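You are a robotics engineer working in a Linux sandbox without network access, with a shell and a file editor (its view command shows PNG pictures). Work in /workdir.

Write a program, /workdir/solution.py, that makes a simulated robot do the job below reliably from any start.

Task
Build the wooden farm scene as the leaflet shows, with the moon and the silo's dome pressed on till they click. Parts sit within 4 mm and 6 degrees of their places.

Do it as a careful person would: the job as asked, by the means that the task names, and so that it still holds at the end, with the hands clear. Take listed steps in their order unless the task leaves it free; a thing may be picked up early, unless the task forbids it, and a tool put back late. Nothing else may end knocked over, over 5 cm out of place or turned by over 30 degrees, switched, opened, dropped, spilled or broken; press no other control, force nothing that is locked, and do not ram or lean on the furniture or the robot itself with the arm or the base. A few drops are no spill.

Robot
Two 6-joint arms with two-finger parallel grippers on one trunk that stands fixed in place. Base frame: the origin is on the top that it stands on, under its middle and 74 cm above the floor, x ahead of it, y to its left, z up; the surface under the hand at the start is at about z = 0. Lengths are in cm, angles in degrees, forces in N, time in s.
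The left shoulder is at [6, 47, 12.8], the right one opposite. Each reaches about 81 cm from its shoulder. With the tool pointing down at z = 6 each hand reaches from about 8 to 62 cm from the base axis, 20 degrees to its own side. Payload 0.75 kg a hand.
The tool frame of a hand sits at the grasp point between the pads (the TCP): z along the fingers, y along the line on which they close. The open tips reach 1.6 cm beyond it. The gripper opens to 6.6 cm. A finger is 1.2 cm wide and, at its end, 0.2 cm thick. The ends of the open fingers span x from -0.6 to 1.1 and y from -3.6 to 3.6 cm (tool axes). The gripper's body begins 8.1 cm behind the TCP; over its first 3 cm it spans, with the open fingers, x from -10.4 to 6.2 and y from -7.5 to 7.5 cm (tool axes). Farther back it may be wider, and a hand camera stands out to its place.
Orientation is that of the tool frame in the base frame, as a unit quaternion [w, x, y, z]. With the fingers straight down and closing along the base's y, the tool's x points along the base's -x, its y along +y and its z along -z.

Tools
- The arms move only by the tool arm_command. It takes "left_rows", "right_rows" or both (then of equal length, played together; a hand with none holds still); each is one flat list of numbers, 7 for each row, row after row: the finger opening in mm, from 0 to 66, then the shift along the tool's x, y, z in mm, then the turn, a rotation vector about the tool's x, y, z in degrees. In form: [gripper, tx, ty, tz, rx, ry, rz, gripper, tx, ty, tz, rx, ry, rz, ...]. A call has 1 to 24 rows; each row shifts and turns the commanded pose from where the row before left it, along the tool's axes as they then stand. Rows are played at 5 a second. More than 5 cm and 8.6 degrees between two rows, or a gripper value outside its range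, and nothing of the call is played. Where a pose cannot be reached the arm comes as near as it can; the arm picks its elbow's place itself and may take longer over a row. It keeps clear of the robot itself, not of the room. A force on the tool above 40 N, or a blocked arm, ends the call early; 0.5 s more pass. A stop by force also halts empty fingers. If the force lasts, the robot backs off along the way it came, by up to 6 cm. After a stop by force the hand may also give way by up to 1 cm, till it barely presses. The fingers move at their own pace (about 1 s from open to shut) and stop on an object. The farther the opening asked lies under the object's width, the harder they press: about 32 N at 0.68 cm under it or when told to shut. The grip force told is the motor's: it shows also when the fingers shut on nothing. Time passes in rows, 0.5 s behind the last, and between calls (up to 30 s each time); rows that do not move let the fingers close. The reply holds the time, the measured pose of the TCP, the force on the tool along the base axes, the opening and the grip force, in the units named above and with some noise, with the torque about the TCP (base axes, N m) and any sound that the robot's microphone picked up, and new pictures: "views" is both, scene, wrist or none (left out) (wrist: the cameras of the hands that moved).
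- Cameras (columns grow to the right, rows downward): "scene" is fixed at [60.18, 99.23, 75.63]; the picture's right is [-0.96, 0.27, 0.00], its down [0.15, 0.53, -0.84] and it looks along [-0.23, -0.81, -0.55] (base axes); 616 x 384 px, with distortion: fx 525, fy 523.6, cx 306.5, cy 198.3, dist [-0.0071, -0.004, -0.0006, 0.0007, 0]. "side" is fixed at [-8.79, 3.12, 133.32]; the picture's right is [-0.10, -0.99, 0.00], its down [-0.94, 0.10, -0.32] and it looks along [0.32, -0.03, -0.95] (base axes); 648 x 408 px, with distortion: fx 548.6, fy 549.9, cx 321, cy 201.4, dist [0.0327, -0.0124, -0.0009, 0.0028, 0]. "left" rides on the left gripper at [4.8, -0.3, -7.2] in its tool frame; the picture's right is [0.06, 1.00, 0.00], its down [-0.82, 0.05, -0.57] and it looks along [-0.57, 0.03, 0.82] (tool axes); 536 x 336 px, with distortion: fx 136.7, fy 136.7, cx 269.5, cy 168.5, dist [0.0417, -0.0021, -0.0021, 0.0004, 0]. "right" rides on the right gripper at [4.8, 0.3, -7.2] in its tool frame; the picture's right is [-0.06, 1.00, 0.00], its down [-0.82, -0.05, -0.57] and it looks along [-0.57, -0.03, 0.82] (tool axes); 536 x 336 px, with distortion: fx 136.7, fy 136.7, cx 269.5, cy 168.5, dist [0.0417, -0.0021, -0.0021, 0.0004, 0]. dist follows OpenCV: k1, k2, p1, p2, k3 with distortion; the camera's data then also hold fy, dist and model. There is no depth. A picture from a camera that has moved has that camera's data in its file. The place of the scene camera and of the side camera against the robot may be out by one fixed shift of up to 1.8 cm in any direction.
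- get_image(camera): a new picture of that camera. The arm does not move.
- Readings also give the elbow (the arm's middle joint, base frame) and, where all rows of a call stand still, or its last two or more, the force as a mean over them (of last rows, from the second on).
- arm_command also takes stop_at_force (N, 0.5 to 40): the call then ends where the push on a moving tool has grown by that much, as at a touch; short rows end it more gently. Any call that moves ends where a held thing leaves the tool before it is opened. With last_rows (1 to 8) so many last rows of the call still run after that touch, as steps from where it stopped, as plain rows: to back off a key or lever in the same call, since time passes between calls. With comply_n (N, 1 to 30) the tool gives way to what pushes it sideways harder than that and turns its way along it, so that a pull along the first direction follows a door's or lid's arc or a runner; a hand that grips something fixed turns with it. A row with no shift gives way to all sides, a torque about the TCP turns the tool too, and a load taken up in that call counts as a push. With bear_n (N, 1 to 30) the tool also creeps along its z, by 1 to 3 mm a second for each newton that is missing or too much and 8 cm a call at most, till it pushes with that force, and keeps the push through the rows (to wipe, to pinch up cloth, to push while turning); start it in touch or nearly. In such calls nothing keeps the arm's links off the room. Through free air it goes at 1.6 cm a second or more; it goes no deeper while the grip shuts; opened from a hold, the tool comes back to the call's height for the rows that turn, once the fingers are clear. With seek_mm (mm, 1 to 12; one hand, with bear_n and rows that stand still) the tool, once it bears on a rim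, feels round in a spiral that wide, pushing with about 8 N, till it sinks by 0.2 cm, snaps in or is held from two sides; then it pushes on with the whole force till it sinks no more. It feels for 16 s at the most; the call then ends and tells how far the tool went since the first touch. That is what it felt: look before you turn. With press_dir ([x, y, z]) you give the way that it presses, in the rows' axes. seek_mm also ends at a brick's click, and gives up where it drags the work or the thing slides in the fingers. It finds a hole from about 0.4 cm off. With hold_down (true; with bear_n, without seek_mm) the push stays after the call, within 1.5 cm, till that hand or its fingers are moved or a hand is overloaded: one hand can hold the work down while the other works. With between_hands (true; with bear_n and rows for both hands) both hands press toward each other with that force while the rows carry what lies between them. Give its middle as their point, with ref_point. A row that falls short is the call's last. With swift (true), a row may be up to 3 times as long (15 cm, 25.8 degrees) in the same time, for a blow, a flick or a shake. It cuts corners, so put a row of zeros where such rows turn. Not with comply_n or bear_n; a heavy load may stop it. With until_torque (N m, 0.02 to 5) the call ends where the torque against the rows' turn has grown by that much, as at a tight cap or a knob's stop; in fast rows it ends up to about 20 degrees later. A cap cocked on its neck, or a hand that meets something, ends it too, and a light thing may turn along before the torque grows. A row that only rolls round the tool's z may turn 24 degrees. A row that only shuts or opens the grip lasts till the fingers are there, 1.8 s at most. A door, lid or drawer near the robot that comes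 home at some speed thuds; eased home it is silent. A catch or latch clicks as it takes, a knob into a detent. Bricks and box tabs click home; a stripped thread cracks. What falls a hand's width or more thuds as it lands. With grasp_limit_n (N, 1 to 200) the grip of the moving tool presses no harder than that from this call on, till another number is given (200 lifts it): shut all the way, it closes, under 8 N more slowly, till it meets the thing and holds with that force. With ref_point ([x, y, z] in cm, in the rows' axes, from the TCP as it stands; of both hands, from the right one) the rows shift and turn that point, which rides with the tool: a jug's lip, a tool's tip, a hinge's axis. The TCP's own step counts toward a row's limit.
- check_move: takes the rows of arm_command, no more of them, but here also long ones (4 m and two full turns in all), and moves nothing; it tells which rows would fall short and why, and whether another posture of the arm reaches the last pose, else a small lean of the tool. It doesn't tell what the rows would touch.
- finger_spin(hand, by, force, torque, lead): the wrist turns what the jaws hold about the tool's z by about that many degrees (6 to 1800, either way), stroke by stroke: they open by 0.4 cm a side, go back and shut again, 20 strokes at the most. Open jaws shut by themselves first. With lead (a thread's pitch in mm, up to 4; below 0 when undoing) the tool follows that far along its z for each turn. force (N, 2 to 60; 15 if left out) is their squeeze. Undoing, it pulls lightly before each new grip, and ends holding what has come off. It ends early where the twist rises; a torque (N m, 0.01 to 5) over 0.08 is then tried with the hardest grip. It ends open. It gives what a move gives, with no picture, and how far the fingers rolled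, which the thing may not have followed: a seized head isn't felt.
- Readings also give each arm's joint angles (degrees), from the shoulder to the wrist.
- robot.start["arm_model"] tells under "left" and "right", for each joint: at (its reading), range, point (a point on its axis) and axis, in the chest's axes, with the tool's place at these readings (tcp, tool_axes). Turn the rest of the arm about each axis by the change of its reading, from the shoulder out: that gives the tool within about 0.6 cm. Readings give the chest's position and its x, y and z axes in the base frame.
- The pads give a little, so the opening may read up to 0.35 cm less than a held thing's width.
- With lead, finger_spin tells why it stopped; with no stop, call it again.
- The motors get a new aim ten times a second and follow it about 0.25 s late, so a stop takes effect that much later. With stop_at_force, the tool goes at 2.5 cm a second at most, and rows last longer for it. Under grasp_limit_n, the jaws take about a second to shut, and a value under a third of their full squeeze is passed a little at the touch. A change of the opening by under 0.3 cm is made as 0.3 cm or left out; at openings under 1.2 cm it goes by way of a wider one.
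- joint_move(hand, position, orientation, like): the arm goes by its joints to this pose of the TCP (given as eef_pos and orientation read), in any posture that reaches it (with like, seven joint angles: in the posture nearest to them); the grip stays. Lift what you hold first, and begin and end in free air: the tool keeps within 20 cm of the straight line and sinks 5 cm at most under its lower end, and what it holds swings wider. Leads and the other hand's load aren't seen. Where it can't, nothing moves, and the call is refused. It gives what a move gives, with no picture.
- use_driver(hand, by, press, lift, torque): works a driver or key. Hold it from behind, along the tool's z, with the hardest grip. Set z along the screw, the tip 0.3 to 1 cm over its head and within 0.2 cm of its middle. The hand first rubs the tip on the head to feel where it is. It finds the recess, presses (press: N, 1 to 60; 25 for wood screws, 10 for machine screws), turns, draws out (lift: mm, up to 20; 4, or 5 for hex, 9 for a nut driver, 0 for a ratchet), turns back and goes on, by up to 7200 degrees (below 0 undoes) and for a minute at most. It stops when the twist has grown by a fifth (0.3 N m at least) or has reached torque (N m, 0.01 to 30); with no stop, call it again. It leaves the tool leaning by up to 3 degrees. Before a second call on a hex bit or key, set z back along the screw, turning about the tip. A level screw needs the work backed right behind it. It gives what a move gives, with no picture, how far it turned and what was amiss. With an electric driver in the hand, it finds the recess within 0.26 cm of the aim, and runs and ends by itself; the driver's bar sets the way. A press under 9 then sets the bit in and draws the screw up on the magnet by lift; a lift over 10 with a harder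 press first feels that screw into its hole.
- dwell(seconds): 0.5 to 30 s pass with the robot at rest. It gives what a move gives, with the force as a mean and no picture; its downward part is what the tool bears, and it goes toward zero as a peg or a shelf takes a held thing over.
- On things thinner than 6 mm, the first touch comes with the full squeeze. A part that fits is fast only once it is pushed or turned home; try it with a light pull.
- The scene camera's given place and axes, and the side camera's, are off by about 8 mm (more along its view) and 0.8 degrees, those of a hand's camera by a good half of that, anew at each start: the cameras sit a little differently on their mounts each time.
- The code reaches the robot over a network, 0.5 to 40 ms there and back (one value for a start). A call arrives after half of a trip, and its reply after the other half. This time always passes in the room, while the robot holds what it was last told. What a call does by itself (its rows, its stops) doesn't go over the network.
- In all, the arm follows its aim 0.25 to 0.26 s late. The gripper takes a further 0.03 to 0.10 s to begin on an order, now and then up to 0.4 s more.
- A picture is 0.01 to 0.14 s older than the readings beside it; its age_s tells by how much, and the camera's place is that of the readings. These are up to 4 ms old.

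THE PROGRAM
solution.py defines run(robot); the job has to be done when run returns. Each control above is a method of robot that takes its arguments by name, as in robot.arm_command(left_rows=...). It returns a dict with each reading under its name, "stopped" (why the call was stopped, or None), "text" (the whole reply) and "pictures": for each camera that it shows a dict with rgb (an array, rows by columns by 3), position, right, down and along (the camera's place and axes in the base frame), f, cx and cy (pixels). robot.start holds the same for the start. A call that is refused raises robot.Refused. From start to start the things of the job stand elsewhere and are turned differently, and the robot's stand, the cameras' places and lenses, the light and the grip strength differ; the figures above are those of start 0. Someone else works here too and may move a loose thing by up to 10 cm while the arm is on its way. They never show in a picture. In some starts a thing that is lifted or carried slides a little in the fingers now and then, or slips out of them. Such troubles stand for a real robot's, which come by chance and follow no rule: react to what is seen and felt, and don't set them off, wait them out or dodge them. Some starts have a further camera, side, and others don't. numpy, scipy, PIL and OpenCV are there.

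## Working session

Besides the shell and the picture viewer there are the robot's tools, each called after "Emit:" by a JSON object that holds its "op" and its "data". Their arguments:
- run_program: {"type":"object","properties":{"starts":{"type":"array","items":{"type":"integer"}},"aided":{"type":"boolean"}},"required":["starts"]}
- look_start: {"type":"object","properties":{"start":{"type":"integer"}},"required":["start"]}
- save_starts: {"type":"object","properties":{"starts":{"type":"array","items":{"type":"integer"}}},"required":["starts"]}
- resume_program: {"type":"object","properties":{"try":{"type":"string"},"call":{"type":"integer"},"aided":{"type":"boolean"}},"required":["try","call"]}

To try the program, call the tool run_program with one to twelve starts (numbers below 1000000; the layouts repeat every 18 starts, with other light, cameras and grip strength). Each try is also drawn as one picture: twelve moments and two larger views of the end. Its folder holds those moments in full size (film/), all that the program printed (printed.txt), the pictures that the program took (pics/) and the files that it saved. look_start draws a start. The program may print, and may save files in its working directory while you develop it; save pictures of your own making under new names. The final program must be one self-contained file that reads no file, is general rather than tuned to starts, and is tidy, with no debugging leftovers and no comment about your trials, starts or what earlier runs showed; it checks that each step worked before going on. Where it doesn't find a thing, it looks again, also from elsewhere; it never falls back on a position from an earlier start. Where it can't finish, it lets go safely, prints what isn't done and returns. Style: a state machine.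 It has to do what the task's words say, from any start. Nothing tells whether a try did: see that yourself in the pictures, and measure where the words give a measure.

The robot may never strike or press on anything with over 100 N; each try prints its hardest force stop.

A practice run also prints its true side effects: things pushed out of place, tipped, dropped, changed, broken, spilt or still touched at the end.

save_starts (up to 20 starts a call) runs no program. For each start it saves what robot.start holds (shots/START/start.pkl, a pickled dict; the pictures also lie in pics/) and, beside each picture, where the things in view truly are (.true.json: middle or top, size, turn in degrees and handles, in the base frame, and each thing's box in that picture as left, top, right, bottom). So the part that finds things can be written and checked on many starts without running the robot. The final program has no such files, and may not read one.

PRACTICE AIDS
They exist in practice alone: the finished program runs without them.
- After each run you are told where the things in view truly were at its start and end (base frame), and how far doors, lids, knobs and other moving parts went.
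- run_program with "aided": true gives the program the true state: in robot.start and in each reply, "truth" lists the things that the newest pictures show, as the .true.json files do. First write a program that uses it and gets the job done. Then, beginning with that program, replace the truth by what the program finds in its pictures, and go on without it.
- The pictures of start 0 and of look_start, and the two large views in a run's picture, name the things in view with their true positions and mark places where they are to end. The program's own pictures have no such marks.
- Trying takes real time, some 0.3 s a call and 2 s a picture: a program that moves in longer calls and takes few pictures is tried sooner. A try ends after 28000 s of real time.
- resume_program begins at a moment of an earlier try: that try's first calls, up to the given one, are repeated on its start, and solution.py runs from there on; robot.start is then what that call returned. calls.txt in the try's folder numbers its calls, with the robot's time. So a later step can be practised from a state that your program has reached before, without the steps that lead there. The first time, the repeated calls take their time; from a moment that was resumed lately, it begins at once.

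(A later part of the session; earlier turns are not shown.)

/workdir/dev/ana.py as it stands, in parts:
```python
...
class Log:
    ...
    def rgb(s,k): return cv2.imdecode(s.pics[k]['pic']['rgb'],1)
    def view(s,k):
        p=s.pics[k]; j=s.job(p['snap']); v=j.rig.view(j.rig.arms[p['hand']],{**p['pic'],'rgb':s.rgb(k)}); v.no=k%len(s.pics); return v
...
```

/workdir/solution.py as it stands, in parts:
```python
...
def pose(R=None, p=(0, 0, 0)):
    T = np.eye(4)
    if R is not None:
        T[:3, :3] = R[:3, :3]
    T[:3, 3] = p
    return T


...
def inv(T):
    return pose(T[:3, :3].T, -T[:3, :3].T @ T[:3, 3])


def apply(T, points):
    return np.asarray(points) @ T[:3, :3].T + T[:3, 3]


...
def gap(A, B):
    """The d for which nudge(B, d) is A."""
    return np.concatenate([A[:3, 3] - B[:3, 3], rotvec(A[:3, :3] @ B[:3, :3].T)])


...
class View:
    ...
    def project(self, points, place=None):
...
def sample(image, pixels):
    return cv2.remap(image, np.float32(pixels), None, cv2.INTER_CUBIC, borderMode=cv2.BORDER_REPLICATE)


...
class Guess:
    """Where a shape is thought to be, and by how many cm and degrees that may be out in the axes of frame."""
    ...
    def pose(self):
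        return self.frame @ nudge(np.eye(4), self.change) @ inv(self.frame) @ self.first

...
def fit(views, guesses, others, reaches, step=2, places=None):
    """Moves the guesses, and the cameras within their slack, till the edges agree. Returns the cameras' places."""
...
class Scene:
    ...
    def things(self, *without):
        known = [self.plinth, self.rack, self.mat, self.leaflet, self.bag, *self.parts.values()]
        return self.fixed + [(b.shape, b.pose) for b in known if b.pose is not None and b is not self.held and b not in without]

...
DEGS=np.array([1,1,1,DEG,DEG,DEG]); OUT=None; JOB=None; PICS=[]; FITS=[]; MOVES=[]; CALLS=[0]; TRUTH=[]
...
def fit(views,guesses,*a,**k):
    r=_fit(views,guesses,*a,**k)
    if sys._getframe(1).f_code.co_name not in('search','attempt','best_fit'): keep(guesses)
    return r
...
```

```bash
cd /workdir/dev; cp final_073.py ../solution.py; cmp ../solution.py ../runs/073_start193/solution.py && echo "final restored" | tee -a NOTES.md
cat > t_.py <<'E'
from ana import *
L=Log('074'); ims=[]; V=[L.view(k) for k in range(3)]; m=L.j.parts['moon']; sky=m.carrier
for k,v in enumerate(V):
    print(apply(inv(m.goal),v.pose[:3,3]))
    Y,Z=np.meshgrid(np.arange(-2.5,2.5,1/56),np.arange(2.5,-2.5,-1/56)); 
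    P=np.dstack([Y*0,Z,Y]) if k<2 else np.dstack([Z,Y*0,Y])
    ims.append(sample(L.rgb(k),v.project(apply(m.goal,P))).astype('u1'))
gs=[Guess(m.shape,m.goal,(.3,.3,.3,6,6,6)),Guess(sky.shape,sky.pose,(.3,.3,.3,3,3,3))]; fit(V,gs,L.j.scene.things(m,sky)); print(gap(inv(gs[1].pose@m.seat)@gs[0].pose,np.eye(4))/DEGS,gap(inv(sky.goal)@gs[1].pose,np.eye(4))/DEGS,gs[0].quality)
cv2.imwrite('o.png',np.hstack(ims)[...,::-1])
E
python3 t_.py
```

```text
final restored
[12.67  5.6   1.93]
[12.8   5.46  1.96]
[ 6.96 11.96  1.2 ]Traceback (most recent call last):
  File "/workdir/dev/t_.py", line 8, in <module>
    gs=[Guess(m.shape,m.goal,(.3,.3,.3,6,6,6)),Guess(sky.shape,sky.pose,(.3,.3,.3,3,3,3))]; fit(V,gs,L.j.scene.things(m,sky)); print(gap(inv(gs[1].pose@m.seat)@gs[0].pose,np.eye(4))/DEGS,gap(inv(sky.goal)@gs[1].pose,np.eye(4))/DEGS,gs[0].quality)
                                                                                            ~~~^^^^^^^^^^^^^^^^^^^^^^^^^^^^^^
  File "<string>", line 2507, in fit
TypeError: fit() missing 1 required positional argument: 'reaches'
```

View /workdir/dev/o.png

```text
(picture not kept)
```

```bash
cd /workdir/dev; sed -i 's/L.j.scene.things(m,sky))/L.j.scene.things(m,sky),(5,3,2,1.5))/' t_.py; python3 t_.py | tail -1; cmp ../solution.py ../runs/073_start193/solution.py && echo "solution.py = tested file"
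```

```text
[-0.   -0.01  0.02 -0.31 -0.73 -2.45] [ 0.01  0.01 -0.12 -0.27 -0.1  -0.15] 0.7538513675074483
solution.py = tested file
```

View /workdir/dev/o.png

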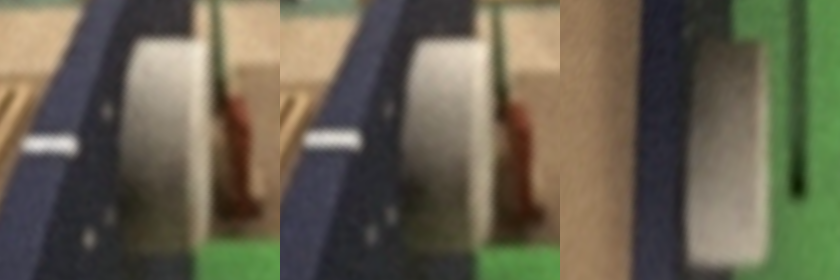

